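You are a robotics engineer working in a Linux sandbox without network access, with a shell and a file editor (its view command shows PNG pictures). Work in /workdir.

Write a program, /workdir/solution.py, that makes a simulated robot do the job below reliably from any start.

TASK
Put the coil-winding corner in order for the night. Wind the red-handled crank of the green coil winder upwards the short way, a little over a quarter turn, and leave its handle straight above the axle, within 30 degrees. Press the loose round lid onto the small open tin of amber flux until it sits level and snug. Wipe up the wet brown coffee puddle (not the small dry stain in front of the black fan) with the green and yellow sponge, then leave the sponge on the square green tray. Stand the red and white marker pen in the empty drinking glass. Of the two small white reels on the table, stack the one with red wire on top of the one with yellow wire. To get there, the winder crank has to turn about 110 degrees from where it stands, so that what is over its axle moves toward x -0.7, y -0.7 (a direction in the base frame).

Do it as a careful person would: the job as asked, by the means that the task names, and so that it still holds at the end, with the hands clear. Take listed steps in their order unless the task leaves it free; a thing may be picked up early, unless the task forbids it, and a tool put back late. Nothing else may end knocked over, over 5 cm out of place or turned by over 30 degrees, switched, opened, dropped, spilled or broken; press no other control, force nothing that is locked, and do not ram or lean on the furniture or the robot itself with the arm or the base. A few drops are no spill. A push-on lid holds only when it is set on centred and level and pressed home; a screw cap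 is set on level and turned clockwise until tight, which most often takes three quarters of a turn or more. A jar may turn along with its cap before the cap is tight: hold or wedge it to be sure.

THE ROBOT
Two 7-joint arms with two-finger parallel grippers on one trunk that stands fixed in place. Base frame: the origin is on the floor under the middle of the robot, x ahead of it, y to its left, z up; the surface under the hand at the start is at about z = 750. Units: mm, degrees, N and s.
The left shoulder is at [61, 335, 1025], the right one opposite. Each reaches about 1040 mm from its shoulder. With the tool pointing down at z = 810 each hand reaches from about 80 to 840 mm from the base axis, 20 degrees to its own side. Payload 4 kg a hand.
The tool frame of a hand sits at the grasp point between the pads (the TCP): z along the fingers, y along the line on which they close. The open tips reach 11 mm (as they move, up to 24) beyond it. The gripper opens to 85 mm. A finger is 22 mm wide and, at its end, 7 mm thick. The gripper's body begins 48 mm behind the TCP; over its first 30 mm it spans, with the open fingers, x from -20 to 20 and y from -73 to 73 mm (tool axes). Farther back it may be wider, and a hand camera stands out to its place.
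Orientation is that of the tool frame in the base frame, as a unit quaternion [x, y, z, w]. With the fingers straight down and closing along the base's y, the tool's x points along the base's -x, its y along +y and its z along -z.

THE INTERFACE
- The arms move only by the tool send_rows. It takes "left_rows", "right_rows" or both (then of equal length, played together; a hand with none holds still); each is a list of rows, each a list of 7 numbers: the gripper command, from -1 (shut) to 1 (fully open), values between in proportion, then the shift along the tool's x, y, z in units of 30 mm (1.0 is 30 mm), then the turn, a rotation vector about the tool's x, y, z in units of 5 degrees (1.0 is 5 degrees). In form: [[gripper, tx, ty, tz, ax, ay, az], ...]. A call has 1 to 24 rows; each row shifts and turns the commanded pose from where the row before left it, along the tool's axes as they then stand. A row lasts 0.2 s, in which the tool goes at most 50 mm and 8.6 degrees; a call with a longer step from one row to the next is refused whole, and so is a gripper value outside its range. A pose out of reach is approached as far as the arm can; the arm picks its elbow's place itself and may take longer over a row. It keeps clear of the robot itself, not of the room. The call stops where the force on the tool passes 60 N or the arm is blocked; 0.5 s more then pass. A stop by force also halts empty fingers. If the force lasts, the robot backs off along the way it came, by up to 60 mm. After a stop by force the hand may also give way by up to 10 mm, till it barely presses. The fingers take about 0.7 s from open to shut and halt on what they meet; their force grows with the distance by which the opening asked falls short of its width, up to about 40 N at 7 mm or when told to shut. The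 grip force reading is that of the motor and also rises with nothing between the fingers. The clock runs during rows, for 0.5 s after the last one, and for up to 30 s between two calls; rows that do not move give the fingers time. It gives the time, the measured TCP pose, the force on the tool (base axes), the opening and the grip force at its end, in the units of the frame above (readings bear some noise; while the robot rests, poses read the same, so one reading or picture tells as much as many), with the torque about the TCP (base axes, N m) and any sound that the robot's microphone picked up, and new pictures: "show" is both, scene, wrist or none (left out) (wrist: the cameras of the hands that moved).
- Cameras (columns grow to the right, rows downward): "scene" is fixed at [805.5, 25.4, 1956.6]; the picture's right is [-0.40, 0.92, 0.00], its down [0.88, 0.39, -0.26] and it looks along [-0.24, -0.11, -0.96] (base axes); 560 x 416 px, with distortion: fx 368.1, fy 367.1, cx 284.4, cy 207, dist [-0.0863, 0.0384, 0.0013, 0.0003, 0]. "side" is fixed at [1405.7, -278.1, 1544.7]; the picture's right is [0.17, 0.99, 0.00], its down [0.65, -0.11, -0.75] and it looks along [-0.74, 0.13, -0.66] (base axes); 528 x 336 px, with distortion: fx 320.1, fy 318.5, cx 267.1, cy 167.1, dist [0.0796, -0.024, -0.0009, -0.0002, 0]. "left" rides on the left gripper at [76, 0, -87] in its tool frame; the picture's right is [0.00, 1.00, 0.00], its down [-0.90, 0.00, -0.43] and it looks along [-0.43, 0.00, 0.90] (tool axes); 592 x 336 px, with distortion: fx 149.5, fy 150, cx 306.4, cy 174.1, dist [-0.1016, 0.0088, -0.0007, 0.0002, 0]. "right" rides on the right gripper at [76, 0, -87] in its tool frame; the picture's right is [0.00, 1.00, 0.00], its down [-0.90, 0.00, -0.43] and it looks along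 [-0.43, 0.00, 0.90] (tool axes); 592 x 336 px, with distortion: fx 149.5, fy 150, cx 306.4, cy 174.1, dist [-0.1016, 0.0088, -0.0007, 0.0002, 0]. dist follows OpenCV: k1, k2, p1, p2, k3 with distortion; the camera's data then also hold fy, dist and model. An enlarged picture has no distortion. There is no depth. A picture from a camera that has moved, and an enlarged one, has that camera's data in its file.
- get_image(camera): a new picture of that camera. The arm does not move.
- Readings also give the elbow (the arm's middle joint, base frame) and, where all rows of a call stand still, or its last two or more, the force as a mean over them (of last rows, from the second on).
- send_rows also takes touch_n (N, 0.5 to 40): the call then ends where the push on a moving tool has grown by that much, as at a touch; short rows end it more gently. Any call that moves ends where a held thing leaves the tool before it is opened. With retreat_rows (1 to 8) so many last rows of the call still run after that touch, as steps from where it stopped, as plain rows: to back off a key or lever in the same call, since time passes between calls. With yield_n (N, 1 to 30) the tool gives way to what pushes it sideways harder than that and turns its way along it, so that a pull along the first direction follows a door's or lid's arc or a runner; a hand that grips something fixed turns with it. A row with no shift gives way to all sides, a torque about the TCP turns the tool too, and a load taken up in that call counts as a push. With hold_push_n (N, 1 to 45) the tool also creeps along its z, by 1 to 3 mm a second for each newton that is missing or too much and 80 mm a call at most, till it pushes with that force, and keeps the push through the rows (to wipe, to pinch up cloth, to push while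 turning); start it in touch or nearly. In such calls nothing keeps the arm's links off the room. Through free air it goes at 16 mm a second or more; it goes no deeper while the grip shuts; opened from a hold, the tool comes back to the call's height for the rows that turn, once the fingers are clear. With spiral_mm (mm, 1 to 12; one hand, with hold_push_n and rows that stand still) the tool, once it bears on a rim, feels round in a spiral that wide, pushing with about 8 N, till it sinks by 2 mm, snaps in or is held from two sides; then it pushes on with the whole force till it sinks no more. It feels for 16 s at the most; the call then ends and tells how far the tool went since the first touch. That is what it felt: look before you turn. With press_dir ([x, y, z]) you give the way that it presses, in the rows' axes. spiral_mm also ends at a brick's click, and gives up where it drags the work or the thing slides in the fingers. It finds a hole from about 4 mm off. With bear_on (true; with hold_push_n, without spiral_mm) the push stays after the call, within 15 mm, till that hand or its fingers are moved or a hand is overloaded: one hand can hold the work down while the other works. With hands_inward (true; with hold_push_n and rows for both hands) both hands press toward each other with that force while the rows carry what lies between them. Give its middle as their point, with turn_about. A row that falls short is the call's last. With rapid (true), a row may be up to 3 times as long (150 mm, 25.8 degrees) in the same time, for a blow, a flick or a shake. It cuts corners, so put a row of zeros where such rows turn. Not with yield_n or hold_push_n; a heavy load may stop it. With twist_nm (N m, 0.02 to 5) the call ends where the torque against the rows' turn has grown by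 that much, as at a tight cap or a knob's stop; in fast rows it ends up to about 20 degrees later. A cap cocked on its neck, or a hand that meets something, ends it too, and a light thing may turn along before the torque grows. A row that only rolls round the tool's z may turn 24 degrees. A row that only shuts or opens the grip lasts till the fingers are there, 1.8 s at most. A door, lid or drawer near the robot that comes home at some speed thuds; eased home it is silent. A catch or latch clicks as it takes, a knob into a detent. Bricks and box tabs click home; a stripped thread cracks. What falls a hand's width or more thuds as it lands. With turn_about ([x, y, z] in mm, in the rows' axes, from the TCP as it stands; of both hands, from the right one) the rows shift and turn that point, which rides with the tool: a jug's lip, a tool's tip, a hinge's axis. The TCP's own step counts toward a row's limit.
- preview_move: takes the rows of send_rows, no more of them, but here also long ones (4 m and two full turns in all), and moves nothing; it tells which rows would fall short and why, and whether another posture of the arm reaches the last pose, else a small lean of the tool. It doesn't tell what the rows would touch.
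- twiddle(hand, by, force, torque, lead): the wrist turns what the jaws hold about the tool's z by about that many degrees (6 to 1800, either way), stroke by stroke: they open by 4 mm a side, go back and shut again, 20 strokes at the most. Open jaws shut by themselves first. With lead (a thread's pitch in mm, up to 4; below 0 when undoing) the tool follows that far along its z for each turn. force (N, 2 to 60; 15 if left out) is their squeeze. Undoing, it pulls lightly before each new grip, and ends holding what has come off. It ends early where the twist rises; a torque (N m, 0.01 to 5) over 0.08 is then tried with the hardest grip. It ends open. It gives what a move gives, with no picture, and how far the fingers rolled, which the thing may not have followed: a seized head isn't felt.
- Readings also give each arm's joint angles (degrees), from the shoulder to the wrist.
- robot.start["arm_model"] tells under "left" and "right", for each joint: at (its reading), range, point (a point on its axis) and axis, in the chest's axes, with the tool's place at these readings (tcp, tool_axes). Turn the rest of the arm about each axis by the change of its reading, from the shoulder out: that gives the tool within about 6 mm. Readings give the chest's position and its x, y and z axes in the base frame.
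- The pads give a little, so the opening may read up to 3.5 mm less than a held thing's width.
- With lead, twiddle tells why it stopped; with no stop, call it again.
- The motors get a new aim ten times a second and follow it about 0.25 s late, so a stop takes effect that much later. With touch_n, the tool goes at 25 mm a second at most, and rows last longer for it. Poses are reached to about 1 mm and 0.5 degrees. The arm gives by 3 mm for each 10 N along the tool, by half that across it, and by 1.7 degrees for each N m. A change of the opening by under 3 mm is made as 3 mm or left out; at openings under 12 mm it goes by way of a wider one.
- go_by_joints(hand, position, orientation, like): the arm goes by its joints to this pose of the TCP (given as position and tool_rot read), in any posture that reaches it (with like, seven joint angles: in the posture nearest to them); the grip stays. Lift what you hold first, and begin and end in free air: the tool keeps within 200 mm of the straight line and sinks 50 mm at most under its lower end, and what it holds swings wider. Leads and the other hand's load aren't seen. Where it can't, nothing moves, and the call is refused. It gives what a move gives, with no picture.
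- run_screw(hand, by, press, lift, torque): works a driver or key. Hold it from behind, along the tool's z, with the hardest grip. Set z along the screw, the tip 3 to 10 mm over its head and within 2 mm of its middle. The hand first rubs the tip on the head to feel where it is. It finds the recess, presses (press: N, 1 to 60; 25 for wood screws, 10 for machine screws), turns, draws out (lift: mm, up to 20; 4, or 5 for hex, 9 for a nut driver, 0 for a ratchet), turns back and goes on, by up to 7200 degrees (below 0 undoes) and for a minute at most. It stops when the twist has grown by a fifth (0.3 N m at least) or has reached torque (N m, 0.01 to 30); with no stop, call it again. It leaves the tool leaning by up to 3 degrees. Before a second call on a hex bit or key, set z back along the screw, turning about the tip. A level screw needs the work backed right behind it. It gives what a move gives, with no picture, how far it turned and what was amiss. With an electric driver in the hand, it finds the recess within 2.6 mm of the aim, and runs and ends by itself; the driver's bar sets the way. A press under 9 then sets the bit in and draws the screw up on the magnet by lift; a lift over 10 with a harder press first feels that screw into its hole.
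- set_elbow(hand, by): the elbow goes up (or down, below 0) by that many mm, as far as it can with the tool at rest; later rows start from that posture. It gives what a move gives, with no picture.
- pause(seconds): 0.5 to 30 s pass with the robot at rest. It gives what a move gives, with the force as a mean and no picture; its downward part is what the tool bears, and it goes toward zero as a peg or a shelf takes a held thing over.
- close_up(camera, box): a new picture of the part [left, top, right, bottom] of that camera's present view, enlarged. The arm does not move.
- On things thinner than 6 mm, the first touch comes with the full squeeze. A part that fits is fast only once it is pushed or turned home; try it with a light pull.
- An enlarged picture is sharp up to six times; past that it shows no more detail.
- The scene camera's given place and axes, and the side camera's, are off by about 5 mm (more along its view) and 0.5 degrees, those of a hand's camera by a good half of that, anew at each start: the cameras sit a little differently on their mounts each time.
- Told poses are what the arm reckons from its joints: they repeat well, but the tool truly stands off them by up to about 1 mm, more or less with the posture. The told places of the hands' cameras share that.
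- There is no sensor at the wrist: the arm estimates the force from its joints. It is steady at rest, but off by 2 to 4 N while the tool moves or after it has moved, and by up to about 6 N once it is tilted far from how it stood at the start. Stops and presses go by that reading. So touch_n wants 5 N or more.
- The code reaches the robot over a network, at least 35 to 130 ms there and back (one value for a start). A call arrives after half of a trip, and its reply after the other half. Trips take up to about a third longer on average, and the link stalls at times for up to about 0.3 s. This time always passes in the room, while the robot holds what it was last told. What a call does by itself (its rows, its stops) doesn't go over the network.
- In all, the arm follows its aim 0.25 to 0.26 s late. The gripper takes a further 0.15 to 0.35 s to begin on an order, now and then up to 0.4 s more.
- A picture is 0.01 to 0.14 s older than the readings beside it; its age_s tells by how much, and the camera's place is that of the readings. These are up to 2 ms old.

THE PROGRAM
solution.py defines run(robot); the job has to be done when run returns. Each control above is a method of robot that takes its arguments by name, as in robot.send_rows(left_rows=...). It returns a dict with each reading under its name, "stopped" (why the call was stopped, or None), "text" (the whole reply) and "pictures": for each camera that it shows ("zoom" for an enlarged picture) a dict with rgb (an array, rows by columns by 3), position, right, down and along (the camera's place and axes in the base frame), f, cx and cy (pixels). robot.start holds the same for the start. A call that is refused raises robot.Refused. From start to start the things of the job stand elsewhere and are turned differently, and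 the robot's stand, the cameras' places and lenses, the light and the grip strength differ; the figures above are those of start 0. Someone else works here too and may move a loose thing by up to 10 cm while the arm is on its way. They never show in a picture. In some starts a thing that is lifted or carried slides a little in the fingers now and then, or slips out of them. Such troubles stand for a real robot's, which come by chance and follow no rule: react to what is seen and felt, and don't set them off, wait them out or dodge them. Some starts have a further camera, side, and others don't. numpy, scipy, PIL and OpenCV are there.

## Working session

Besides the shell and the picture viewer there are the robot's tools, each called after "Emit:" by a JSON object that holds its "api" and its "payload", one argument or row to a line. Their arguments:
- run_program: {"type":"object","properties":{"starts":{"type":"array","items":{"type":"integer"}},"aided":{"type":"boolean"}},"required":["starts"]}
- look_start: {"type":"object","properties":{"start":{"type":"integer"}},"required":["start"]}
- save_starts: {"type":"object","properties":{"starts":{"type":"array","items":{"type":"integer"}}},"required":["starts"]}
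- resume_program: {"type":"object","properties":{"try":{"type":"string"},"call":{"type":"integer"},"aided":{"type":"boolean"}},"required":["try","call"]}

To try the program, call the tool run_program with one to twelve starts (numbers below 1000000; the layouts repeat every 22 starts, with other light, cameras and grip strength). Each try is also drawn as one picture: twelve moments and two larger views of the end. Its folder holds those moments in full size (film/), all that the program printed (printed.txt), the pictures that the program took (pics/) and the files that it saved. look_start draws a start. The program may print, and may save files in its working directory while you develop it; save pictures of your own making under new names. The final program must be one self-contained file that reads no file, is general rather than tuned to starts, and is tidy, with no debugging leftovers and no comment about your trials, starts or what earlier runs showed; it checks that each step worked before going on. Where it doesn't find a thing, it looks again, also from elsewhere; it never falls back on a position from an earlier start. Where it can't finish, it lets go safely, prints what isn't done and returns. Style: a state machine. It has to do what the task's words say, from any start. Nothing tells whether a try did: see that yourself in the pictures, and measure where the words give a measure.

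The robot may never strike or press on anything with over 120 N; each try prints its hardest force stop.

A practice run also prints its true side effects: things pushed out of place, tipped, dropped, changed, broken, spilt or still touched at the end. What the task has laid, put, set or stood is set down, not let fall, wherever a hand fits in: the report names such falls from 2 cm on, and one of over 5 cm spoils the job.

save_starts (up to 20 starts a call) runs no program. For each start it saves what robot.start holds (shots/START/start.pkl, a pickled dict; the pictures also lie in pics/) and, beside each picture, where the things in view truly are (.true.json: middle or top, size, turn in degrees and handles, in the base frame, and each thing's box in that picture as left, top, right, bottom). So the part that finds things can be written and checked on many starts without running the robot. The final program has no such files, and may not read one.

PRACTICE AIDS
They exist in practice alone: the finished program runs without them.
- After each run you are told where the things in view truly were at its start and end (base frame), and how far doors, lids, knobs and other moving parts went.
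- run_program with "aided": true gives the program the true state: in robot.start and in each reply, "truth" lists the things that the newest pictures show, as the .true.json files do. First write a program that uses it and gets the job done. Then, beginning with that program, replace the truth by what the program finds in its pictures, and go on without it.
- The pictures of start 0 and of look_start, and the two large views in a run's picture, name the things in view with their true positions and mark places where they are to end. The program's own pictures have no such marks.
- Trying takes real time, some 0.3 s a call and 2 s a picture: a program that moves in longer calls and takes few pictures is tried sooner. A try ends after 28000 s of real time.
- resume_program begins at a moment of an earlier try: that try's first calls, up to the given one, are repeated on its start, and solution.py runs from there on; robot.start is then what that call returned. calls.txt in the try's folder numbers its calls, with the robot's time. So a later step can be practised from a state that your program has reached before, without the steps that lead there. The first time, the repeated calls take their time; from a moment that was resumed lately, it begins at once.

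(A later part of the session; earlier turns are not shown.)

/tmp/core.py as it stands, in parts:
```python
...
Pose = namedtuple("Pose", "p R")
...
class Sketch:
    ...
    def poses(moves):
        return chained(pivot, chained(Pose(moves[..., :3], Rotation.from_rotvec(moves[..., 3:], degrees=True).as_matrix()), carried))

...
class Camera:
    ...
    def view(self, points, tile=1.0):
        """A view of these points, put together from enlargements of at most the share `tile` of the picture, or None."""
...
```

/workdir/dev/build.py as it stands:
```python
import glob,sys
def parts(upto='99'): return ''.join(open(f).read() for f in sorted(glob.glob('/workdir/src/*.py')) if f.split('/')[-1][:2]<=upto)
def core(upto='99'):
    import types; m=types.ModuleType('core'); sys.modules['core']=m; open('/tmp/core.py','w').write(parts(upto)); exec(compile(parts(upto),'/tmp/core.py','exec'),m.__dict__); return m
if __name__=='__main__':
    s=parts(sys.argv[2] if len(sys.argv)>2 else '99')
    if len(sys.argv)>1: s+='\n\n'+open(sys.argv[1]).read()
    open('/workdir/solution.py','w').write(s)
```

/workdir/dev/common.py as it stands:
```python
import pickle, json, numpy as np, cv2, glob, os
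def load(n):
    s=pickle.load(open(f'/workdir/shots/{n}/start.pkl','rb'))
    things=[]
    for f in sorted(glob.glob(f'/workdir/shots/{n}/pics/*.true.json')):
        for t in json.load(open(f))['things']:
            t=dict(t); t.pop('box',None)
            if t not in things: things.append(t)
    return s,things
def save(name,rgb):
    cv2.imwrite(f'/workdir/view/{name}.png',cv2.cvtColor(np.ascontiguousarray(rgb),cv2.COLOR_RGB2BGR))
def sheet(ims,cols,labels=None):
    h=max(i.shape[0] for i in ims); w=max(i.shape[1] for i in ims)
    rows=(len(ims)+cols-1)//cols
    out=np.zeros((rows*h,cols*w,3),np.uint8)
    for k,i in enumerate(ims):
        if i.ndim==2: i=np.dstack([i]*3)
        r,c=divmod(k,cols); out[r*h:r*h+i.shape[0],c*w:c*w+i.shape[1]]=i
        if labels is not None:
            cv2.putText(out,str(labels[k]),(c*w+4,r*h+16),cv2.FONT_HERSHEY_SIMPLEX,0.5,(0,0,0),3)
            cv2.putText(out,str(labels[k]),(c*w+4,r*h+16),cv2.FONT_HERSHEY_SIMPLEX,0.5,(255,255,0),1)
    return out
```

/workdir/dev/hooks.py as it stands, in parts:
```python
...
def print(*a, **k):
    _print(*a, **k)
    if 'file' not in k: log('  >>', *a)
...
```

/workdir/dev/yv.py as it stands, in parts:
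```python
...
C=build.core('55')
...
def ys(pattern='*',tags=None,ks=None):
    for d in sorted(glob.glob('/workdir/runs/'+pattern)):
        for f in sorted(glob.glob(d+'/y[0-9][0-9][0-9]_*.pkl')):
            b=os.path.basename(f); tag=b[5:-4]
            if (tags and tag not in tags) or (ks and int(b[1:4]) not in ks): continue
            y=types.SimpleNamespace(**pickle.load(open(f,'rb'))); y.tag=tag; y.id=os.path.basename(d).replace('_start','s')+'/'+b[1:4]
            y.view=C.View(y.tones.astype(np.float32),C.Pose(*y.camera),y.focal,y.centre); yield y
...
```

```bash
cd /workdir; cat src/45_pictures.py; cat dev/hooks.py dev/yv.py dev/lg.sh
```

```text
# ---------------------------------------------------------------- pictures

# A pixel's tones are the logarithms of red over green, of blue over green and of its brightness, less the table's.
# A colour is one or more boxes of tones.
COLOURS = {
    "wood": [((-0.06, 0.12), (-0.14, 0.05), (-0.7, 0.3)), ((-0.25, 0.12), (-0.14, 0.1), (0.08, 0.45))],
    "white": [((-0.3, -0.07), (0.0, 0.3), (-0.6, 1.0))],
    "red": [((0.25, 2.0), (-0.1, 0.35), (-2.0, 0.0))],
    "yellow": [((-0.25, 0.12), (-2.0, -0.3), (-1.6, 0.2))],
    "amber": [((0.08, 0.45), (-1.4, -0.28), (-0.75, 0.0))],
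    "coffee": [((0.2, 0.55), (-0.75, -0.22), (-1.4, -0.45))],
    "green": [((-1.2, -0.42), (-0.4, 0.15), (-1.7, -0.1))],
    "olive": [((-0.42, -0.17), (-0.25, 0.08), (-1.5, -0.1))],
    "black": [((-0.35, 0.1), (-0.1, 0.35), (-4.0, -1.0))],
}
COLOURS["green or yellow"] = COLOURS["green"] + COLOURS["yellow"]
COLOURS["red or yellow"] = COLOURS["red"] + COLOURS["yellow"]
COLOURS["red or white"] = COLOURS["red"] + COLOURS["white"]


def tones_of(rgb):
    red, green, blue = np.log(rgb.astype(np.float32) + 8).transpose(2, 0, 1)
    return np.dstack([red - green, blue - green, (red + green + blue) / 3])


def table_tones(rgb):
    """The tones of the light wood in a picture."""
    tones = tones_of(rgb).reshape(-1, 3)
    wood = tones[((tones > [0.04, -0.35, 4.4]) & (tones < [0.32, -0.07, 9.0])).all(1) & (rgb.max(-1).ravel() < 254)]
    if not len(wood):
        raise Setback("the table is not in view")
    return np.median(wood[wood[:, 2] >= np.median(wood[:, 2]) - 0.1], 0)


def stitched(views):
    """One view out of several parts of the same picture."""
    focal = views[0].focal
    corners = np.array([(corner - view.centre) * focal / view.focal for view in views for corner in (0, view.size)])
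    centre, size = -corners.min(0), np.ptp(corners, axis=0).astype(int)
    tones = np.zeros((size[1], size[0], 3), np.float32)
    for view in views:
        scale = focal / view.focal
        warp = np.column_stack([scale * np.eye(2), centre - scale * view.centre])
        cv2.warpAffine(view.tones, warp, size, tones, cv2.INTER_LINEAR, cv2.BORDER_TRANSPARENT)
    return View(tones, views[0].camera, focal, centre)


def blurred(image, sigma):
    return cv2.GaussianBlur(image, (0, 0), sigma)


class View:
    """A picture without distortion, as tones, and the pose of the camera that took it."""

    def __init__(self, tones, camera, focal, centre):
        self.tones, self.camera, self.focal, self.centre = tones, camera, focal, np.array(centre)
        self.size = np.array(tones.shape[1::-1])
        self.maps = {}

    def pixels(self, points):
        local = (points - self.camera.p) @ self.camera.R
        return self.centre + self.focal * local[..., :2] / np.maximum(local[..., 2:], 1.0)

    def shows(self, points):
        pixels = self.pixels(points)
        return ((pixels > 1) & (pixels < self.size - 2)).all(-1)

    def pixel_size(self, place):
        return max((place - self.camera.p) @ self.camera.R[:, 2], 20.0) / self.focal

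    def around(self, points):
        """The part of the view that holds these points."""
        pixels = self.pixels(points).reshape(-1, 2)
        low = np.clip(pixels.min(0), 0, self.size - 8).astype(int)
        high = np.clip(pixels.max(0), low + 8, self.size).astype(int)
        return View(self.tones[low[1]:high[1], low[0]:high[0]], self.camera, self.focal, self.centre - low)

    def read(self, image, points):
        """What an image of this view holds at a table of points; zero outside it."""
        return cv2.remap(image, self.pixels(points).astype(np.float32), None, cv2.INTER_LINEAR)

    @cached_property
    def edges(self):
        """Thin lines along all edges, as complex numbers of a size up to one, at twice the angle of their normals."""
        smooth = blurred(self.tones * np.float32([2.0, 2.0, 1.0]), 0.9)
        slope = (cv2.Sobel(smooth, -1, 1, 0) + 1j * cv2.Sobel(smooth, -1, 0, 1)) / 8
        doubled = (slope ** 2).sum(-1)
        root = 2000 * np.sqrt(doubled)
        thin = cv2.Canny(root.real.astype(np.int16), root.imag.astype(np.int16), 16, 16, L2gradient=True) > 0
        return (thin * doubled / (np.abs(doubled) + 0.028 ** 2)).astype(np.complex64)

    def edges_within(self, sigma):
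        """The edges widened to this many pixels, as an image of two channels."""
        if sigma not in self.maps:
            wide = 2.8 * sigma * blurred(np.dstack([self.edges.real, self.edges.imag]), sigma)
            self.maps[sigma] = wide / np.maximum(np.linalg.norm(wide, axis=-1, keepdims=True), 1)
        return self.maps[sigma]

    def colour(self, name, pixel_size=1.0):
        """How well each pixel matches a colour, from 0 to 1. White may also be told apart as printed or blank."""
        if name not in self.maps:
            if name in ("printed", "blank"):
                printed = np.clip(blurred(np.abs(self.edges), 3.0 / pixel_size) / pixel_size * 14 - 0.3, 0, 1)
                whitish = np.clip(3 * blurred(self.colour("white"), 3.0 / pixel_size), 0, 1)
                self.maps[name] = whitish * printed if name == "printed" else self.colour("white") * (1 - printed)
            else:
                smooth, soft = blurred(self.tones, 0.8), np.float32([0.05, 0.05, 0.2])
                inside = [np.minimum(smooth - low, high - smooth) / soft for low, high in np.float32(COLOURS[name]).swapaxes(1, 2)]
                self.maps[name] = np.clip(np.max(np.min(inside, -1), 0) + 0.5, 0, 1)
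        return self.maps[name]


# ---------------------------------------------------------------- matching shapes to pictures

Part = namedtuple("Part", "solid colour outlined", defaults=(None, True))
AXES = np.vstack([np.eye(3), -np.eye(3)])


@dataclass
class Match:
    """A pose, the shares of the edges and faces that a view bears out there, and the share that was in sight."""
    pose: Pose
    outline: float = 0.0
    colour: float = 0.0
    share: float = 0.0

    @property
    def worth(self):
        return (2 * self.outline + self.colour) / 3


NO_MATCH = Match(None)


def spread(half, step):
    """Evenly spread places along a length, clear of its ends."""
    count = max(int(2 * half / step), 1)
    return (np.arange(count) + 0.5) * 2 * half / count - half


def edge_points(solid, eye):
    """Points on the edges of a solid and on its outline as an eye sees it, and the directions of these lines."""
    lines = []
    if solid.round:
        radius, _, half = solid.half
        out = level(spread(180, 230 / radius))
        lines += [(radius * out + z * UP, np.cross(UP, out)) for z in {-half, half}]
        eye = (eye - solid.centre) @ solid.R
        if half > 3 and np.hypot(*eye[:2]) > radius:
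            for side in level(heading(eye) + np.degrees(np.arccos(radius / np.hypot(*eye[:2]))) * np.array([-1, 1])):
                lines.append((radius * side + spread(half, 4.0)[:, None] * UP, UP))
    else:
        for along, signs in product(np.eye(3), product((-1, 1), repeat=3)):
            if along @ (signs * solid.half) > 0:
                lines.append((solid.half * signs * (1 - along) + spread(along @ solid.half, 4.0)[:, None] * along, along))
    points, directions = (np.vstack(column) for column in zip(*(np.broadcast_arrays(*line) for line in lines)))
    return solid.centre + points @ solid.R.T, directions @ solid.R.T


def face_points(solid, eye):
    """Points on those faces of a solid that are well turned toward an eye."""
    faces = []
    for axis, sign in product([2] if solid.round else range(3), (-1, 1)):
        grid = [[sign * half] if k == axis else spread(half, 7.0) for k, half in enumerate(solid.half)]
        points = np.array(list(product(*grid)))
        inside = np.hypot(*points[:, :2].T) < (solid.half[0] - 1.5 if solid.round else np.inf)
        faces.append((points[inside], sign * np.eye(3)[axis]))
    if solid.round and solid.half[2] > 2:
        out = level(spread(180, min(400 / solid.half[0], 24)))
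        faces += [(solid.half[0] * out + z * UP, out) for z in spread(solid.half[2], 7.0)]
    points, normals = (np.vstack(column) for column in zip(*(np.broadcast_arrays(*face) for face in faces)))
    rays = (eye - solid.centre) @ solid.R - points
    return solid.centre + points[(rays * normals).sum(1) > 0.4 * np.linalg.norm(rays, axis=1)] @ solid.R.T


class Sketch:
    """What an eye sees of a shape in about this pose: points on its edges and on its faces, in the shape's frame.

    `in_sight` tells which points of the room nothing else hides.
    """

    def __init__(self, parts, pose, eye, in_sight=None):
        eye = (eye - pose.p) @ pose.R
        bodies = [part.solid for part in parts if part.solid.half.min() > 0.4]
        counts = []

        def seen(points):
            facing = ~hidden_by(bodies, eye, points, -0.3)
            free = facing & in_sight(placed(pose, points)) if in_sight else facing
            counts.append((free.sum(), facing.sum()))
            return free

        points, directions = (np.vstack(column) for column in zip(*(edge_points(part.solid, eye) for part in parts if part.outlined)))
        keep = seen(points)
        self.edges, self.directions = points[keep], directions[keep]
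        self.share = counts[0][0] / max(counts[0][1], 1)
        self.faces = []
        for solid, colour, _ in parts:
            points = face_points(solid, eye) if colour else []
            if len(points) and (keep := seen(points)).any():
                self.faces.append((colour, points[keep]))

    def thinned(self, count):
        """Keeps about so many of the points on the edges, and as many of those on the faces."""
        step = len(self.edges) // count + 1
        self.edges, self.directions = self.edges[::step], self.directions[::step]
        step = sum(len(points) for _, points in self.faces) // count + 1
        self.faces = [(colour, points[::step]) for colour, points in self.faces]
        return self

    def scores(self, view, poses, blur):
        """For each of n poses, the share of the edges that the view shows, and that of the faces in their colours."""
        pixel_size = view.pixel_size(poses.p.mean(0))
        points = placed(poses, self.edges)
        way = view.pixels(placed(poses, self.edges + self.directions)) - view.pixels(points)
        x, y = way[..., 0], way[..., 1]
        found = view.read(view.edges_within(max(round(float(blur / pixel_size), 1), 0.9)), points)
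        outline = (found[..., 0] * (y * y - x * x) - found[..., 1] * 2 * x * y) / (x * x + y * y + 1e-6)
        colours = [view.read(view.colour(name, pixel_size), placed(poses, spots)) for name, spots in self.faces]
        return outline.mean(1), np.hstack(colours).mean(1) if colours else outline.mean(1)


def outline_points(parts):
    return np.vstack([solid_points(part.solid) for part in parts])


def fit(view, parts, start, spans, in_sight=None, pivot=None):
    """Moves a shape from a start to where it best matches the view.

    `spans` tell how far it may be off along and about the axes of `pivot`, by default those of the room.
    """
    pivot = pivot or Pose(start.p, np.eye(3))
    spans, carried = np.array(spans, float), chained(inverted(pivot), start)
    corners = outline_points(parts)
    play = max(spans[:3].max(), np.radians(spans[3:].max()) * np.linalg.norm(corners, axis=1).max())
    view = view.around((placed(start, corners)[:, None] + (1.5 * play + 8) * AXES))

    def poses(moves):
        return chained(pivot, chained(Pose(moves[..., :3], Rotation.from_rotvec(moves[..., 3:], degrees=True).as_matrix()), carried))

    random, count = np.random.default_rng(0), 70 * np.count_nonzero(spans)
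    move, scatter = np.zeros(6), np.diag((0.6 * spans) ** 2)
    for stage, blur in enumerate(np.geomspace(max(0.25 * play, 0.5), 0.45, 9)):
        if stage % 4 == 0:
            sketch = Sketch(parts, poses(move), view.camera.p, lambda points: view.shows(points) & (in_sight(points) if in_sight else True))
            if len(sketch.edges) < 8:
                return NO_MATCH
        moves = random.multivariate_normal(move, scatter, count, method="eigh")
        outline, colour = sketch.scores(view, poses(moves), blur)
        worth = outline + 0.5 * colour - 0.02 * ((moves / (spans + 1e-6)) ** 2).sum(1)
        best = moves[worth.argsort()[-count // 10:]]
        move, scatter = best.mean(0), 1.7 * np.cov(best.T) + 0.05 * scatter
    (outline,), (colour,) = sketch.scores(view, poses(move[None]), 0.7)
    return Match(poses(move), outline, colour, sketch.share)


def best_fit(view, parts, starts, spans, in_sight, pivot=None):
    """The best of the fits from those starts that match best as they stand."""
    def promise(start):
        sketch = Sketch(parts, start, view.camera.p, lambda points: view.shows(points) & in_sight(points))
        return sum(sketch.scores(view, stacked([start]), 4.0))[0] if len(sketch.edges) >= 8 else 0.0

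    matches = [fit(view, parts, start, spans, in_sight, pivot) for start in sorted(starts, key=promise)[-6:]]
    return max(matches, key=lambda match: match.worth * (match.share > 0.25))
# ---- logging hooks (development only; the truth is only compared against, never used)
import sys, pickle, time
sys.path.insert(0, '/workdir/dev')
import truth as _T
_C = __import__('types').SimpleNamespace(**globals())
_S = __import__('types').SimpleNamespace(k=0, truth=[], pic=None, job=None, t0=time.time())
_NM = {'lid': 'flux tin lid', 'pen': 'marker pen', 'red reel': 'wire reel', 'yellow reel': 'wire reel', 'sponge': 'sponge', 'tin': 'flux tin', 'tray': 'pin tray', 'glass': 'rinsing glass'}
def log(*a): print(*a, file=open('log.txt', 'a'))
def _r(v, d=1): return np.round(np.asarray(v, float), d).tolist()
def _err(name, pose, R=np.eye(3)):
    if pose is None: return ''
    if name == 'winder':
        ts = [t for t in _S.truth if t['name'] == 'winder crank']
        return ts and f"e{_r((pose.p - ts[0]['pivot'])[:2])} crank {_S.job.bench.crank:.0f}/{180 - ts[0]['now']:.0f}" or ''
    c = middle_of(name, pose); ts = [t for t in _S.truth if t['name'] == _NM[name]]
    if not ts: return ''
    t = min(ts, key=lambda t: np.linalg.norm(t['centre'] - c))
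    return f"e{_r((c - t['centre']) @ R)}" + (f" tilt{t['tilt']}" if t.get('tilt') else '')
def _m(m): return f'w{m.worth:.2f} o{m.outline:.2f} c{m.colour:.2f} s{m.share:.2f}'
def _dump(tag, view, **k):
    if view is None: return
    _S.k += 1; j = _S.job
    pickle.dump(dict(tones=view.tones.astype(np.float16), camera=tuple(view.camera), focal=view.focal, centre=view.centre, truth=_S.truth,
        poses={n: tuple(p) for n, p in j.bench.poses.items()}, crank=j.bench.crank, side=j.hand.side,
        hands={h.side: dict(pose=tuple(h.pose), width=h.width, load=h.load and (h.load.name, tuple(h.load.pose)), mount=tuple(j.eyes.cameras[h].mount)) for h in j.hands}, **k),
        open(f'y{_S.k:03d}_{tag}.pkl', 'wb'))
    return _S.k
def _wrap(cls, name):
    def deco(f):
        old = getattr(cls, name); setattr(cls, name, lambda self, *a, **k: f(old, self, *a, **k))
    return deco
@_wrap(Job, 'run')
def _(old, self):
    _S.job = self; old(self); log(f'END t={self.link.readings["t"]:.0f} real={time.time() - _S.t0:.0f} cpu={time.process_time():.0f}', [c.words for c in CHORES if not self.is_done(c)])
_print = print
def print(*a, **k):
    _print(*a, **k)
    if 'file' not in k: log('  >>', *a)
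@_wrap(Link, 'call')
def _(old, self, control, **k):
    r = old(self, control, **k)
    if control == 'close_up': _S.truth = (_S.truth if _S.pic == 'open' else []) + (r.get('truth') or []); _S.pic = _S.pic and 'open'
    heard = [l for l in r['text'].split('\n') if 'heard' in l]
    if heard or (r.get('stopped') and 'as much as was asked' not in r['stopped']): log('   !', r.get('t'), heard, (r.get('stopped') or '')[:90])
    return r
@_wrap(Camera, 'view')
def _(old, self, *a):
    _S.pic = 'new'; v = _S.view = old(self, *a); _S.pic = None; return v
@_wrap(Camera, 'calibrate')
def _(old, self):
    p = self.mount.p; old(self); log('calib', self.name, _r(self.mount.p - p))
@_wrap(Camera, 'align')
def _(old, self, seen, true):
    p = self.mount; old(self, seen, true); log('align', len(seen), _r(self.mount.p - p.p), round(angle_between(p.R, self.mount.R), 2))
@_wrap(Eyes, 'close_look')
def _(old, self, name, pose, camera, *a):
    m = old(self, name, pose, camera, *a); k = _dump(name.replace(' ', ''), _S.view, name=name, start=tuple(pose), cam=camera.name, match=m.pose and tuple(m.pose))
    log(f'  {k} {"look" if self.aligned else "far"} {name} {camera.name[0]} {_m(m)}', _err(name, m.pose), '' if is_good(name, m) or m.share <= IN_SIGHT else 'BAD'); return m
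@_wrap(Eyes, 'look_for')
def _(old, self, name, camera, view, *a):
    r = old(self, name, camera, view, *a)
    if self.aligned and (not r or name in self.bench.last_seen): log('  search', name, camera.name, r, r and _r(self.bench.poses[name].p), r and _err(name, self.bench.poses[name]), _dump('search', view, name=name, cam=camera.name))
    return r
@_wrap(Eyes, 'is_still_there')
def _(old, self, name, view):
    r = old(self, name, view)
    if not r: log('  not still there:', name, _m(_S.fit))
    return r
@_wrap(Eyes, 'survey')
def _(old, self):
    first = not self.aligned; r = old(self); b = self.bench
    log(f'[{self.hands[0].link.readings["t"]:.0f}] survey missing', self.missing(), 'doubts', r, 'wet', len(b.wet), 'redness', _r(list(self.redness.values()), 2))
    if first: pickle.dump(dict(heights=b.clutter.heights.astype(np.uint8), poses={n: tuple(p) for n, p in b.poses.items()}, wet=b.wet), open('first.pkl', 'wb'))
    return r
_fit = fit
def fit(*a, **k):
    _S.fit = _fit(*a, **k); _S.fits = getattr(_S, 'fits', [])[-9:] + [_S.fit]; return _S.fit
@_wrap(Eyes, 'look_in_hand')
def _(old, self, hand):
    was = hand.load; _S.fits = []; old(self, hand); n = was.name; d = chained(hand.load.pose, inverted(was.pose))
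    k = _dump(n.replace(' ', '') + '_held', _S.view, name=n, start=tuple(was.pose), cam=hand.side)
    log(f'  {k} held {n} {_m(_S.fits[0])}', f'multi {max(m.worth for m in _S.fits[1:]):.2f}' if _S.fits[1:] else '', 'by', _r(middle_of(n, hand.load.pose) - middle_of(n, was.pose)),
        f'{Rotation.from_matrix(d.R).as_rotvec(degrees=True)[1]:.0f}deg', _err(n, chained(hand.pose, hand.load.pose), hand.pose.R))
@_wrap(Eyes, 'note_wet_places')
def _(old, self, camera, *a):
    old(self, camera, *a); log('  wet', camera.name, len(self.bench.wet), _dump('wet', _S.view, cam=camera.name, wet=self.bench.wet) if not a else '')
@_wrap(Eyes, 'tell_reels_apart')
def _(old, self):
    log('  redness', _r(list(self.redness.values()), 2)); return old(self)
@_wrap(Hand, 'change_posture')
def _(old, self, *a):
    t = self.link.readings['t']; old(self, *a); log(f'  swing {self.side} {self.link.readings["t"] - t:.0f}s', self.load and 'LOADED' or '')
@_wrap(Job, 'choose')
def _(old, self):
    r = old(self); log(f'[{self.link.readings["t"]:.0f}] {r.name}'); return r
@_wrap(Job, 'lower')
def _(old, self, visit, *a, **k):
    old(self, visit, *a, **k); log('  lowered', visit.load.name, round(self.hand.pose.p[2] - visit.goal.p[2], 1), self.hand.heard)
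@_wrap(Job, 'press_lid')
def _(old, self):
    log('  PRESS'); return old(self)
@_wrap(Job, 'approach')
def _(old, self, name, *a):
    v = old(self, name, *a); R = v.goal.R
    log(f'  grip {name} {v.hand.side} p{-np.degrees(np.arcsin(R[2, 0])):.0f} r{np.degrees(np.arcsin(R[2, 1])):.0f} cost{v.cost:.1f} gap{self.bench.room(name).hand_gap(v.goal, KINDS[name].opening):.0f}'); return v
"""helpers for y*.pkl dumps of hooks.py"""
from common import *
import build, time, sys, types
from scipy.spatial.transform import Rotation as Rot
C=build.core('55')
NM={'lid':'flux tin lid','pen':'marker pen','red reel':'wire reel','yellow reel':'wire reel','sponge':'sponge','tin':'flux tin','tray':'pin tray','glass':'rinsing glass'}
def ys(pattern='*',tags=None,ks=None):
    for d in sorted(glob.glob('/workdir/runs/'+pattern)):
        for f in sorted(glob.glob(d+'/y[0-9][0-9][0-9]_*.pkl')):
            b=os.path.basename(f); tag=b[5:-4]
            if (tags and tag not in tags) or (ks and int(b[1:4]) not in ks): continue
            y=types.SimpleNamespace(**pickle.load(open(f,'rb'))); y.tag=tag; y.id=os.path.basename(d).replace('_start','s')+'/'+b[1:4]
            y.view=C.View(y.tones.astype(np.float32),C.Pose(*y.camera),y.focal,y.centre); yield y
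def rgb(v):
    t=v.tones+[.16,-.2,5.2]; g=t[...,2]-(t[...,0]+t[...,1])/3
    return (np.exp(np.dstack([g+t[...,0],g,g+t[...,1]]))-8).clip(0,255).astype(np.uint8)
def eyes(y):
    """an Eyes that answers every request with the dumped view"""
    E=C.Eyes.__new__(C.Eyes); b=C.Bench.__new__(C.Bench); b.poses=C.Whereabouts({k:C.Pose(*v) for k,v in y.poses.items()}); b.crank=y.crank; b.arm_bases=[]; b.clutter=None; b.last_seen={}
    E.bench=b; E.aligned=True; E.redness=dict.fromkeys(C.REELS,0.); E.ruled_out=[]; E.cameras={}; E.spots=C.table_grid(8.); E.hands=[]
    class H: pass
    for side,h in y.hands.items():
        hand=H(); hand.side=side; hand.pose=C.Pose(*h['pose']); hand.width=h['width']; hand.load=h['load'] and C.Load(h['load'][0],C.Pose(*h['load'][1]))
        hand.linkage=types.SimpleNamespace(shoulder=np.array([61,335 if side=='left' else -335,1025.]))
        cam=C.Camera.__new__(C.Camera); cam.hand=hand; cam.name=side; cam.mount=C.Pose(*h['mount']); cam.view=lambda *a:y.view; E.cameras[hand]=cam; E.hands.append(hand)
        if side==y.cam: E.hand,E.cam=hand,cam
    if y.cam=='scene':
        cam=C.Camera.__new__(C.Camera); cam.hand=None; cam.name='scene'; cam.mount=y.view.camera; cam.view=lambda *a:y.view; E.cam=E.overhead=cam
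    return E
def true_centre(y,name,near):
    ts=[t for t in y.truth if t['name']==NM[name]]
    return np.array(min(ts,key=lambda t:np.linalg.norm(t['centre']-near))['centre']) if ts else None
def draw(im,v,parts,pose,ins=None,col=(0,255,255)):
    sk=C.Sketch(parts,pose,v.camera.p,ins)
    for u in v.pixels(C.placed(pose,sk.edges)):
        if np.abs(u).max()<5000: cv2.circle(im,(int(round(u[0]*16)),int(round(u[1]*16))),20,col,-1,cv2.LINE_AA,4)
    return im
def overlay(y):
    im=rgb(y.view); E=eyes(y); n=getattr(y,'name',None)
    if y.tag=='wet':
        for u in y.view.pixels(y.wet): cv2.circle(im,(int(u[0]),int(u[1])),1,(0,255,255),-1)
    elif y.tag.endswith('held'): draw(im,y.view,C.LOOKS[n],C.chained(E.hand.pose,E.hand.load.pose),E.sight(E.cam,n))
    elif y.tag=='search':
        if n in y.poses: draw(im,y.view,C.LOOKS[n],E.bench.poses[n])
    else:
        draw(im,y.view,C.LOOKS[n],C.Pose(*y.start),E.sight(E.cam,n),(255,0,255))
        if y.match: draw(im,y.view,C.LOOKS[n],C.Pose(*y.match),E.sight(E.cam,n))
    return im
if __name__=='__main__':
    Y=[y for a in sys.argv[2:] for y in ys(a.split('/')[0]+'*' if '_' not in a else a.split('/')[0],ks=[int(k) for k in a.split('/')[1].split(',')])]
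    W=int(sys.argv[1]); ims=[overlay(y) for y in Y]
    save('z',sheet([cv2.resize(i,None,fx=W/i.shape[1],fy=W/i.shape[1],interpolation=cv2.INTER_AREA) for i in ims],min(len(ims),max(1,1200//W)),[y.id for y in Y]))
#!/bin/bash
# the notable lines of the logs of a run
for d in /workdir/runs/$1*; do echo "== $(basename $d)"; grep -E "BAD|>>|!|END|search|not still|multi|PRESS|swing|lowered|missing \['|align|redness \[[^]]*\]$" $d/log.txt | grep -v "far " | grep -vE "^\[[0-9]+\] survey missing \[\]|heard: snap" | cut -c1-150 | tr '\n' '|' | sed 's/  */ /g'; echo; done
```

```bash
cd /workdir; ls runs | tail -8; cat runs/014_start1/log.txt | cut -c1-140 | head -120
```

```text
011_start64
012_start27
012_start51
013_start0
014_start1
014_start12
014_start51
014_start8
calib left [4.9, 0.3, -3.5]
calib right [-3.8, -0.3, 5.7]
  1 far winder l w0.64 o0.51 c0.89 s1.00 e[-1.7, 0.5] crank 110/110 
  2 far tray r w0.79 o0.70 c0.97 s0.62 e[-2.2, -0.5, 0.0] 
  None far sponge r w0.00 o0.00 c0.00 s0.00  
  None far tin r w0.00 o0.00 c0.00 s0.00  
  3 far lid r w0.00 o0.00 c0.00 s0.00  
  4 far pen r w0.82 o0.75 c0.98 s1.00 e[-3.5, 2.1, 0.0] 
  5 far glass r w0.70 o0.70 c0.70 s0.87 e[-2.4, -0.4, 0.0] 
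  6 far red reel l w0.89 o0.90 c0.86 s0.29 e[-0.8, 1.6, -0.0] 
align 3 [0.9, 0.6, 5.2] 0.89
  search pen scene False False False 7
  wet scene 1066 
[9] survey missing ['pen'] doubts [] wet 1066 redness [0.0, -0.06]
  search pen right False False False 8
  search pen left False False False 9
  search pen right False False False 10
[65] TURN_CRANK
  11 look winder l w0.54 o0.41 c0.81 s1.00 e[-0.8, 1.3] crank 110/110 
  12 look winder l w0.61 o0.48 c0.86 s0.84 e[0.6, 1.1] crank 2/2 
[98] TAKE_LID
  13 look lid r w0.89 o0.84 c0.98 s1.00 e[0.1, -0.4, 0.5] 
  14 look lid r w0.92 o0.89 c0.98 s1.00 e[0.3, -0.0, 0.5] 
  grip lid right p-0 r0 cost0.2 gap28
  15 held lid w0.96 o0.95 c0.97 s0.98  by [0.8, -0.0, -0.5] 0deg e[-0.2, -0.2, -0.5]
  16 look tin r w0.99 o0.99 c1.00 s1.00 e[-0.1, -0.4, 0.0] 
  17 held lid w0.97 o0.97 c0.98 s0.98  by [0.1, 0.0, -0.2] 0deg e[-0.4, -0.8, 0.2]
  18 look tin r w0.94 o0.94 c0.94 s0.39 e[-0.4, -0.3, 0.0] 
   ! 126.4 ['heard: snap'] 
  lowered lid -5.0  snap
  19 look lid r w0.86 o0.79 c0.98 s1.00 e[-0.5, -0.4, -0.9] 
[133] TAKE_SPONGE
  20 look sponge r w0.74 o0.61 c1.00 s1.00 e[1.3, 1.0, -0.0] 
  21 look sponge r w0.80 o0.71 c1.00 s1.00 e[1.0, 0.2, -0.0] 
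  grip sponge right p0 r0 cost0.3 gap36
  22 held sponge w0.89 o0.86 c0.97 s1.00  by [-0.0, 1.1, 1.5] -3deg e[0.5, 1.7, 1.8]
  wet right 1037 23
  24 held sponge w0.87 o0.84 c0.92 s1.00  by [0.2, 0.5, 0.1] -0deg e[1.3, 2.3, 1.1]
  25 held sponge w0.89 o0.86 c0.94 s1.00  by [-0.2, 0.2, 0.3] -0deg e[1.2, 1.6, 2.0]
  wet right 0 26
[190] FETCH_SPONGE
  27 look tray r w0.82 o0.74 c0.99 s1.00 e[-0.3, 0.1, -0.0] 
  28 held sponge w0.86 o0.83 c0.92 s1.00  by [0.3, 0.2, -0.3] 0deg e[2.0, 2.4, 1.0]
  29 look tray r w0.93 o0.89 c1.00 s0.47 e[0.3, -0.6, -0.0] 
  lowered sponge -3.8 
  30 look sponge r w0.85 o0.78 c1.00 s0.78 e[0.6, 0.5, 1.1] 
[210] TAKE_PEN
  >> TAKE_PEN: no hand can get at the pen
  not still there: pen w0.52 o0.36 c0.85 s1.00
  search pen scene False False False 31
  wet scene 0 
[216] survey missing ['pen'] doubts [] wet 0 redness [0.0, -0.06]
  search pen left False False False 32
  search pen right False False False 33
  search pen right False False False 34
  search pen right False False False 35
  search pen left True [548.5, 678.8, 750.0] e[-295.8, 1067.5, 0.0] 36
[255] TAKE_PEN
  >> TAKE_PEN: no hand can get at the pen
  not still there: pen w0.53 o0.37 c0.85 s1.00
  search pen scene False False False 37
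  wet scene 0 
[258] survey missing ['pen'] doubts [] wet 0 redness [0.0, -0.06]
  search pen left False False False 38
  search pen right False False False 39
  search pen left False False False 40
  search pen right False False False 41
  search pen left False False False 42
  search pen right True [841.4, -389.1, 750.0] e[-2.6, 0.4, -0.0] 43
[312] TAKE_PEN
  >> TAKE_PEN: no hand can get at the pen
  wet scene 0 
[322] survey missing [] doubts [] wet 0 redness [0.0, -0.06]
[322] TAKE_PEN
  44 look pen r w0.85 o0.81 c0.93 s1.00 e[-0.7, 1.1, -0.0] 
  45 look pen r w0.84 o0.80 c0.93 s1.00 e[0.0, 1.3, -0.0] 
  grip pen right p-15 r0 cost0.6 gap29
  46 held pen w0.84 o0.81 c0.91 s0.70  by [-0.6, -0.1, -0.4] -0deg e[-0.2, -1.5, -0.7] tilt1
  47 look glass r w0.74 o0.74 c0.74 s1.00 e[0.1, -1.1, 0.0] 
  48 held pen w0.75 o0.68 c0.89 s0.74  by [1.7, 0.4, 1.6] -2deg e[-0.4, -2.0, 1.0] tilt90
  49 look glass r w0.99 o0.99 c0.99 s0.57 e[1.5, 0.2, 0.0] 
  lowered pen -0.5 
  50 look pen r w0.84 o0.80 c0.93 s1.00 e[2.5, 1.4, 2.5] tilt90 
[373] TAKE_REEL
  51 look yellow reel l w0.82 o0.81 c0.84 s1.00 e[0.2, -0.8, 0.0] 
  52 look red reel l w0.81 o0.81 c0.81 s1.00 e[-0.1, 0.7, -0.0] 
  redness [0.24, -0.31]
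  53 look red reel l w0.81 o0.80 c0.82 s1.00 e[0.0, 0.5, -0.0] 
  54 look red reel l w0.81 o0.83 c0.76 s1.00 e[0.1, 0.6, -0.0] 
  grip red reel left p20 r0 cost0.3 gap23
  55 held red reel w0.80 o0.87 c0.65 s0.93  by [-0.4, -0.0, 1.5] -0deg e[-1.5, -0.2, 0.7] tilt1
  56 look yellow reel l w0.84 o0.86 c0.80 s1.00 e[0.4, -1.1, 0.0] 
  57 held red reel w0.80 o0.87 c0.65 s0.91  by [0.4, -0.1, 0.0] -0deg e[-1.0, -0.2, 1.1]
  58 look yellow reel l w0.77 o0.82 c0.68 s0.83 e[0.4, -0.5, 0.0] 
  lowered red reel -0.7 
  59 look red reel l w0.89 o0.94 c0.78 s0.89 e[0.1, -1.1, -1.4] 
[432] REVIEW
  wet scene 0 
[435] survey missing [] doubts [] wet 0 redness [0.76, -0.65]
[435] FINISH
END t=435 real=758 cpu=112 []
```

```bash
cd /workdir/dev; python3 yv.py 600 014_start1/7,8,10,36; python3 - <<'E'
from yv import *
for y in ys('014_start1',ks=[7,8,9,10]): print(y.id,y.cam,y.view.size,y.view.camera.p.round(), list(y.poses))
E
```

```text
014s1/007 scene [1379 1007] [ 743. -173. 1948.] ['winder', 'tray', 'sponge', 'tin', 'lid']
014s1/008 right [592 440] [ 404. -102. 1081.] ['winder', 'tray', 'sponge', 'tin', 'lid', 'glass', 'red reel', 'yellow reel']
014s1/009 left [592 442] [ 350.  129. 1089.] ['winder', 'tray', 'sponge', 'tin', 'lid', 'glass', 'red reel', 'yellow reel']
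014s1/010 right [592 440] [ 490. -482. 1081.] ['winder', 'tray', 'sponge', 'tin', 'lid', 'glass', 'red reel', 'yellow reel']
```

View /workdir/view/z.png

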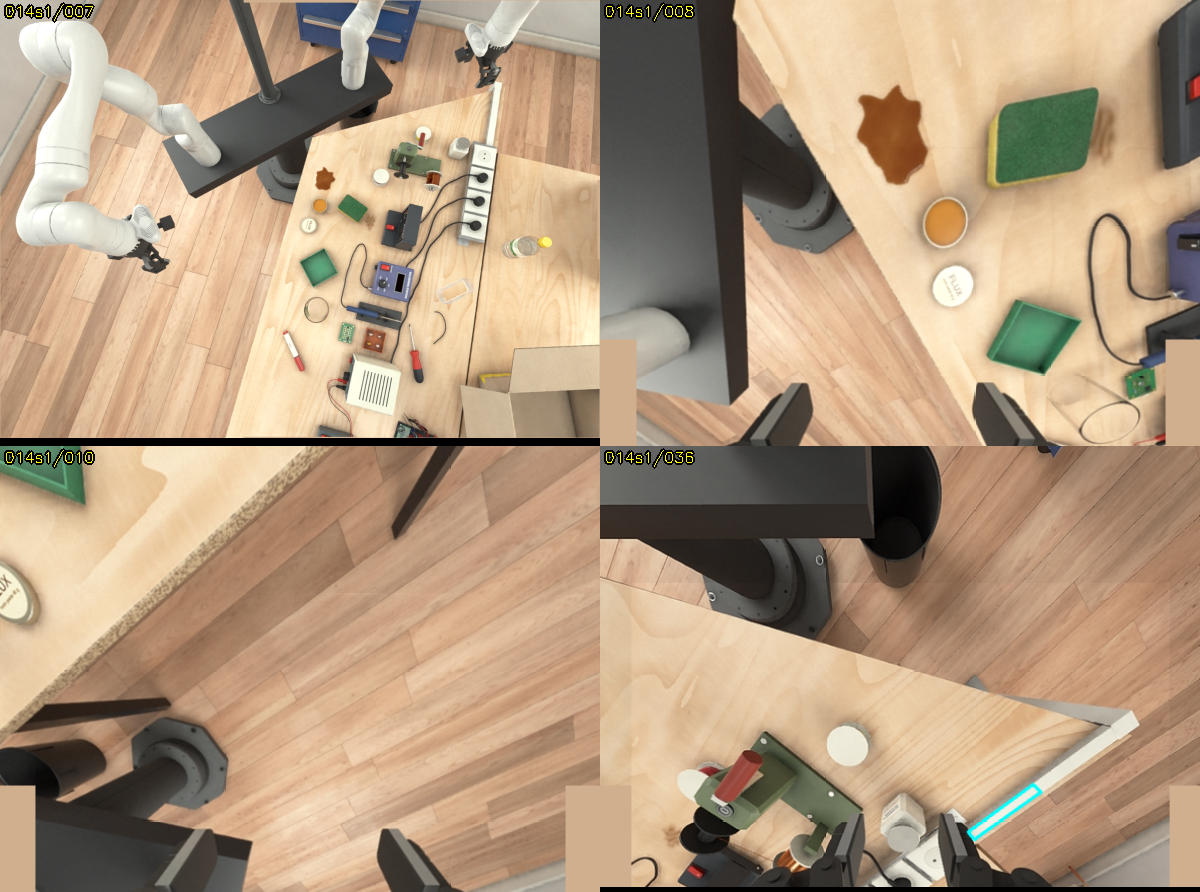

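```bash
cd /workdir; grep -vE "^\s+[0-9]+ (look|held) (lid|tin|sponge|tray|pen|glass)" runs/014_start12/log.txt | cut -c1-140 | head -70; echo; sed -n '/TAKE_LID/,$p' runs/014_start51/log.txt | head -30 | cut -c1-140; cat dev/t8.py
```

```text
calib left [0.1, -3.2, 2.9]
calib right [0.4, 1.2, -1.8]
  1 far winder l w0.49 o0.34 c0.78 s0.86 e[3.5, 1.3] crank 110/110 
  2 far tray l w0.63 o0.51 c0.87 s1.00 e[3.2, 6.2, -0.0] 
  3 far sponge l w0.81 o0.73 c0.97 s1.00 e[2.7, 1.7, -0.0] 
  4 far tin l w0.70 o0.55 c1.00 s0.96 e[3.7, 3.0, -0.0] 
  5 far lid l w0.80 o0.80 c0.81 s1.00  
  6 far pen r w0.86 o0.83 c0.92 s1.00 e[-0.2, 2.8, 0.0] 
  7 far glass r w0.68 o0.68 c0.68 s1.00 e[1.3, 1.9, 0.0] 
  8 far red reel l w0.84 o0.86 c0.80 s1.00 e[2.9, 1.0, 0.0] 
align 7 [0.3, 4.9, 2.8] 0.64
  search yellow reel scene False False False 9
  wet scene 1106 
[7] survey missing ['yellow reel'] doubts [] wet 1106 redness [-0.07, 0.0]
  search yellow reel right False False False 10
[53] TURN_CRANK
  11 look winder l w0.59 o0.50 c0.76 s0.93 e[1.2, -0.9] crank 110/110 
  12 look winder l w0.58 o0.45 c0.82 s1.00 e[2.0, -1.6] crank 0/2 
[76] TAKE_LID
  grip lid right p-0 r-0 cost0.3 gap40
   ! 110.0 ['heard: snap'] 
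  lowered lid -5.8  snap
[117] TAKE_SPONGE
  grip sponge right p-0 r0 cost0.2 gap48
  wet right 1077 23
  wet right 0 25
[152] FETCH_SPONGE
  lowered sponge -4.5 
[173] TAKE_PEN
  grip pen left p-15 r7 cost0.5 gap31
  lowered pen -0.5 
[234] TAKE_REEL
  37 look yellow reel l w0.78 o0.76 c0.83 s1.00 e[-1.0, 1.4, -0.0] 
  38 look red reel r w0.66 o0.84 c0.30 s1.00 e[0.0, 1.3, -0.0] 
  redness [-0.3, 0.37]
  39 look red reel r w0.70 o0.86 c0.38 s0.86 e[1.9, 0.4, -0.0] 
  40 look red reel r w0.67 o0.82 c0.36 s0.78 e[1.5, -0.6, -0.0] 
  grip red reel right p-70 r0 cost10.2 gap5
  41 held red reel w0.61 o0.92 c0.00 s0.91  by [0.6, 0.0, 1.1] 0deg e[0.0, 1.3, 0.2] tilt1
  >> STACK_REEL: the right hand has no room to rise
  42 held red reel w0.61 o0.91 c0.00 s0.91  by [0.0, 0.0, -0.0] -0deg e[1.0, 1.4, -0.2] tilt1
  search red reel scene True [503.6, 230.5, 750.0] e[4.1, 1.5, 0.0] 43
  wet scene 0 
[298] survey missing [] doubts [] wet 0 redness [0.96, -0.3]
[298] TAKE_REEL
  44 look yellow reel l w0.79 o0.77 c0.84 s1.00 e[-0.2, -0.2, -0.0] 
  45 look red reel l w0.80 o0.78 c0.84 s0.80 e[0.1, -0.9, 0.0] 
  redness [1.17, -0.53]
  46 look red reel l w0.79 o0.75 c0.85 s1.00 e[0.7, -1.4, 0.0] 
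  47 look red reel l w0.77 o0.74 c0.82 s1.00 e[1.1, -0.5, 0.0] 
  grip red reel left p20 r0 cost0.2 gap19
  48 held red reel w0.71 o0.87 c0.41 s0.93  by [-1.1, -0.1, 2.0] -0deg e[-1.5, -0.2, 1.7] tilt1
  49 look yellow reel l w0.91 o0.95 c0.84 s1.00 e[0.6, -0.3, -0.0] 
  50 held red reel w0.74 o0.81 c0.60 s0.94  by [1.1, -0.2, -1.0] 0deg e[-0.9, -0.3, 0.8] tilt1
  51 look yellow reel l w0.71 o0.75 c0.63 s0.82 e[0.6, -0.0, -0.0] 
  lowered red reel -0.4 
  52 look red reel l w0.79 o0.77 c0.84 s0.86 e[-1.3, 0.0, -0.7] 
[360] REVIEW
  wet scene 0 
[363] survey missing [] doubts [] wet 0 redness [1.89, -0.72]
[363] FINISH
END t=363 real=628 cpu=92 []

[84] TAKE_LID
  13 look lid r w0.84 o0.76 c0.99 s1.00 e[-0.5, -0.7, 0.5] 
  14 look lid r w0.88 o0.82 c1.00 s1.00 e[-0.4, -0.6, 0.5] 
  grip lid right p-0 r0 cost0.2 gap22
  15 held lid w0.90 o0.87 c0.94 s0.98  by [0.5, -0.1, 0.6] -0deg e[-0.8, -0.2, 0.5]
  16 look tin r w0.97 o0.97 c0.98 s1.00 e[0.5, -0.3, 0.0] 
  17 held lid w0.94 o0.94 c0.94 s0.98  by [0.0, 0.0, 0.0] -0deg e[0.1, 0.1, 0.1]
  18 look tin r w0.95 o0.95 c0.95 s0.41 e[0.6, -0.0, 0.0] 
  lowered lid -5.0 
  19 look lid r w0.86 o0.83 c0.92 s0.98 e[-1.2, 0.4, -0.1] 
  PRESS
   ! 136.9 ['heard: snap'] 
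  20 look lid r w0.85 o0.80 c0.93 s0.94 e[0.4, -0.7, -1.1] 
  >> PRESS_LID: the lid does not sit well with the tin
  wet scene 1108 
[150] survey missing [] doubts [] wet 1108 redness [-0.11, 0.1]
[150] TAKE_LID
  21 look lid r w0.83 o0.78 c0.93 s1.00 e[1.2, -0.6, -0.8] 
  22 look lid r w0.84 o0.79 c0.94 s1.00 e[0.3, -0.8, -1.5] 
  grip lid right p0 r0 cost5.0 gap10
  23 held lid w0.87 o0.85 c0.91 s0.98  by [-0.1, 0.1, -1.7] 0deg e[-0.6, 0.4, 0.4]
  24 look tin r w0.03 o0.04 c0.00 s1.00 e[74.6, 14.1, -43.0] BAD
  search tin right False False False 25
  >> SET_LID: the tin is not where it was
  26 held lid w0.89 o0.89 c0.91 s0.96  by [0.3, 0.0, -0.3] -0deg e[-0.0, 0.5, -0.1]
  search tin scene False False False 27
  search lid scene True [534.2, -102.5, 750.0]  28
  wet scene 1108 
[195] survey missing ['tin'] doubts [] wet 1108 redness [-0.11, 0.1]
  search tin right False False False 29
from pv import *
import sys
names=sys.argv[1].split(',') if len(sys.argv)>1 else list(C.LOOKS)[:-1]; res={k:[] for k in names}; t0=time.time()
for j,(run,v,L,crank) in enumerate(scene_sets()):
    if len(sys.argv)>2 and j%2!=int(sys.argv[2]): continue
    b=C.Bench([]); b.poses=L; b.crank=crank
    for name in names:
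        solids=b.room(name,'glass').solids; ins=lambda P:~C.hidden_by(solids,v.camera.p,P)
        d=np.linalg.norm(GRID-L[name].p,axis=-1); far=REACH&(d>(130 if name=='winder' else 60))
        if 'reel' in name: far&=np.linalg.norm(GRID-L['yellow reel'].p,axis=-1)>60
        t=C.search(v,name,GRID,REACH&(d<60),ins); f=C.search(v,name,GRID,far,lambda P:np.ones(len(P),bool))
        w=L['winder']; loc=lambda m:(((m.pose.p-w.p)@w.R)[:2].round().astype(int).tolist() if m.pose else None)
        what=min(L,key=lambda k:C.apart(L[k].p,f.pose.p)) if f.pose else None
        res[name].append((t.worth,f.worth,run[4:],C.apart(t.pose.p,L[name].p) if t.pose else 99,t.outline,t.colour,t.share,f.outline,f.colour,what if what and C.apart(L[what].p,f.pose.p)<50 else loc(f)))
for k,r in res.items():
    print(k,len(r),'max err %.0f'%max(x[3] for x in r),'median true %.2f'%np.median([x[0] for x in r]))
    print('   T',['%s %.2f(o%.2f c%.2f s%.2f)'%(x[2],x[0],*x[4:7]) for x in sorted(r)[:3]])
    print('   F',['%s %.2f(o%.2f c%.2f) %s'%(x[2],x[1],*x[7:]) for x in sorted(r,key=lambda x:-x[1])[:3]])
print(time.time()-t0)
```

```bash
cd /workdir/dev; python3 - <<'E'
from yv import *
for y in ys('014_start51',ks=[16,18,19,20,21]):
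    m=C.Pose(*y.match); print(y.id,y.name,'tin',y.poses['tin'][0].round(1),'match',m.p.round(1),'lean',np.degrees(np.arccos(m.R[2,2])).round(1),[(t['name'],t['centre'],t.get('tilt')) for t in y.truth if 'flux' in t['name']])
for y in ys('014_start12',ks=[9,10]):
    print(y.id,{k:v[0].round() for k,v in y.poses.items()},[(t['centre']) for t in y.truth if 'reel' in t['name']])
E
python3 yv.py 600 014_start12/9,10,41; grep -n "^" /workdir/runs/014_start51/calls.txt | sed -n '1,3p'
```

```text
014s51/016 tin tin [650.9 -82.8 750. ] match [653.1 -83.3 750. ] lean 0.0 [('flux tin', [653.0, -83.0, 761.0], 0), ('flux tin lid', [684.0, -143.0, 811.0], 0)]
014s51/018 tin tin [653.1 -83.3 750. ] match [653.2 -83.  750. ] lean 0.0 [('flux tin', [653.0, -83.0, 761.0], 0), ('flux tin lid', [654.0, -83.0, 799.0], 0)]
014s51/019 lid tin [653.2 -83.  750. ] match [654.6 -82.2 767.4] lean 0.5 [('flux tin', [655.0, -83.0, 761.0], 0), ('flux tin lid', [656.0, -83.0, 772.0], 0)]
014s51/020 lid tin [653.2 -83.  750. ] match [656.1 -82.3 765.4] lean 0.2 [('flux tin', [656.0, -82.0, 761.0], 0), ('flux tin lid', [656.0, -82.0, 771.0], 0)]
014s51/021 lid tin [653.2 -83.  750. ] match [657.  -82.2 765.7] lean 0.4 [('flux tin', [656.0, -82.0, 761.0], 0), ('flux tin lid', [656.0, -82.0, 771.0], 0)]
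014s12/009 {'winder': array([595., 381., 750.]), 'tray': array([ 315., -101.,  750.]), 'sponge': array([459., 186., 750.]), 'tin': array([413.,  79., 750.]), 'lid': array([313.,  52., 750.]), 'pen': array([ 385., -399.,  750.]), 'glass': array([ 404., -273.,  750.]), 'red reel': array([307., 375., 750.])} [[617.0, 311.0, 768.0], [303.0, 373.0, 768.0]]
014s12/010 {'winder': array([595., 381., 750.]), 'tray': array([ 315., -101.,  750.]), 'sponge': array([459., 186., 750.]), 'tin': array([413.,  79., 750.]), 'lid': array([313.,  52., 750.]), 'pen': array([ 385., -399.,  750.]), 'glass': array([ 404., -273.,  750.]), 'red reel': array([307., 375., 750.])} [[617.0, 311.0, 768.0], [303.0, 373.0, 768.0], [617.0, 311.0, 768.0], [303.0, 373.0, 768.0]]
1:1 0.2 s close_up
2:2 0.6 s close_up
3:3 1.0 s close_up
```

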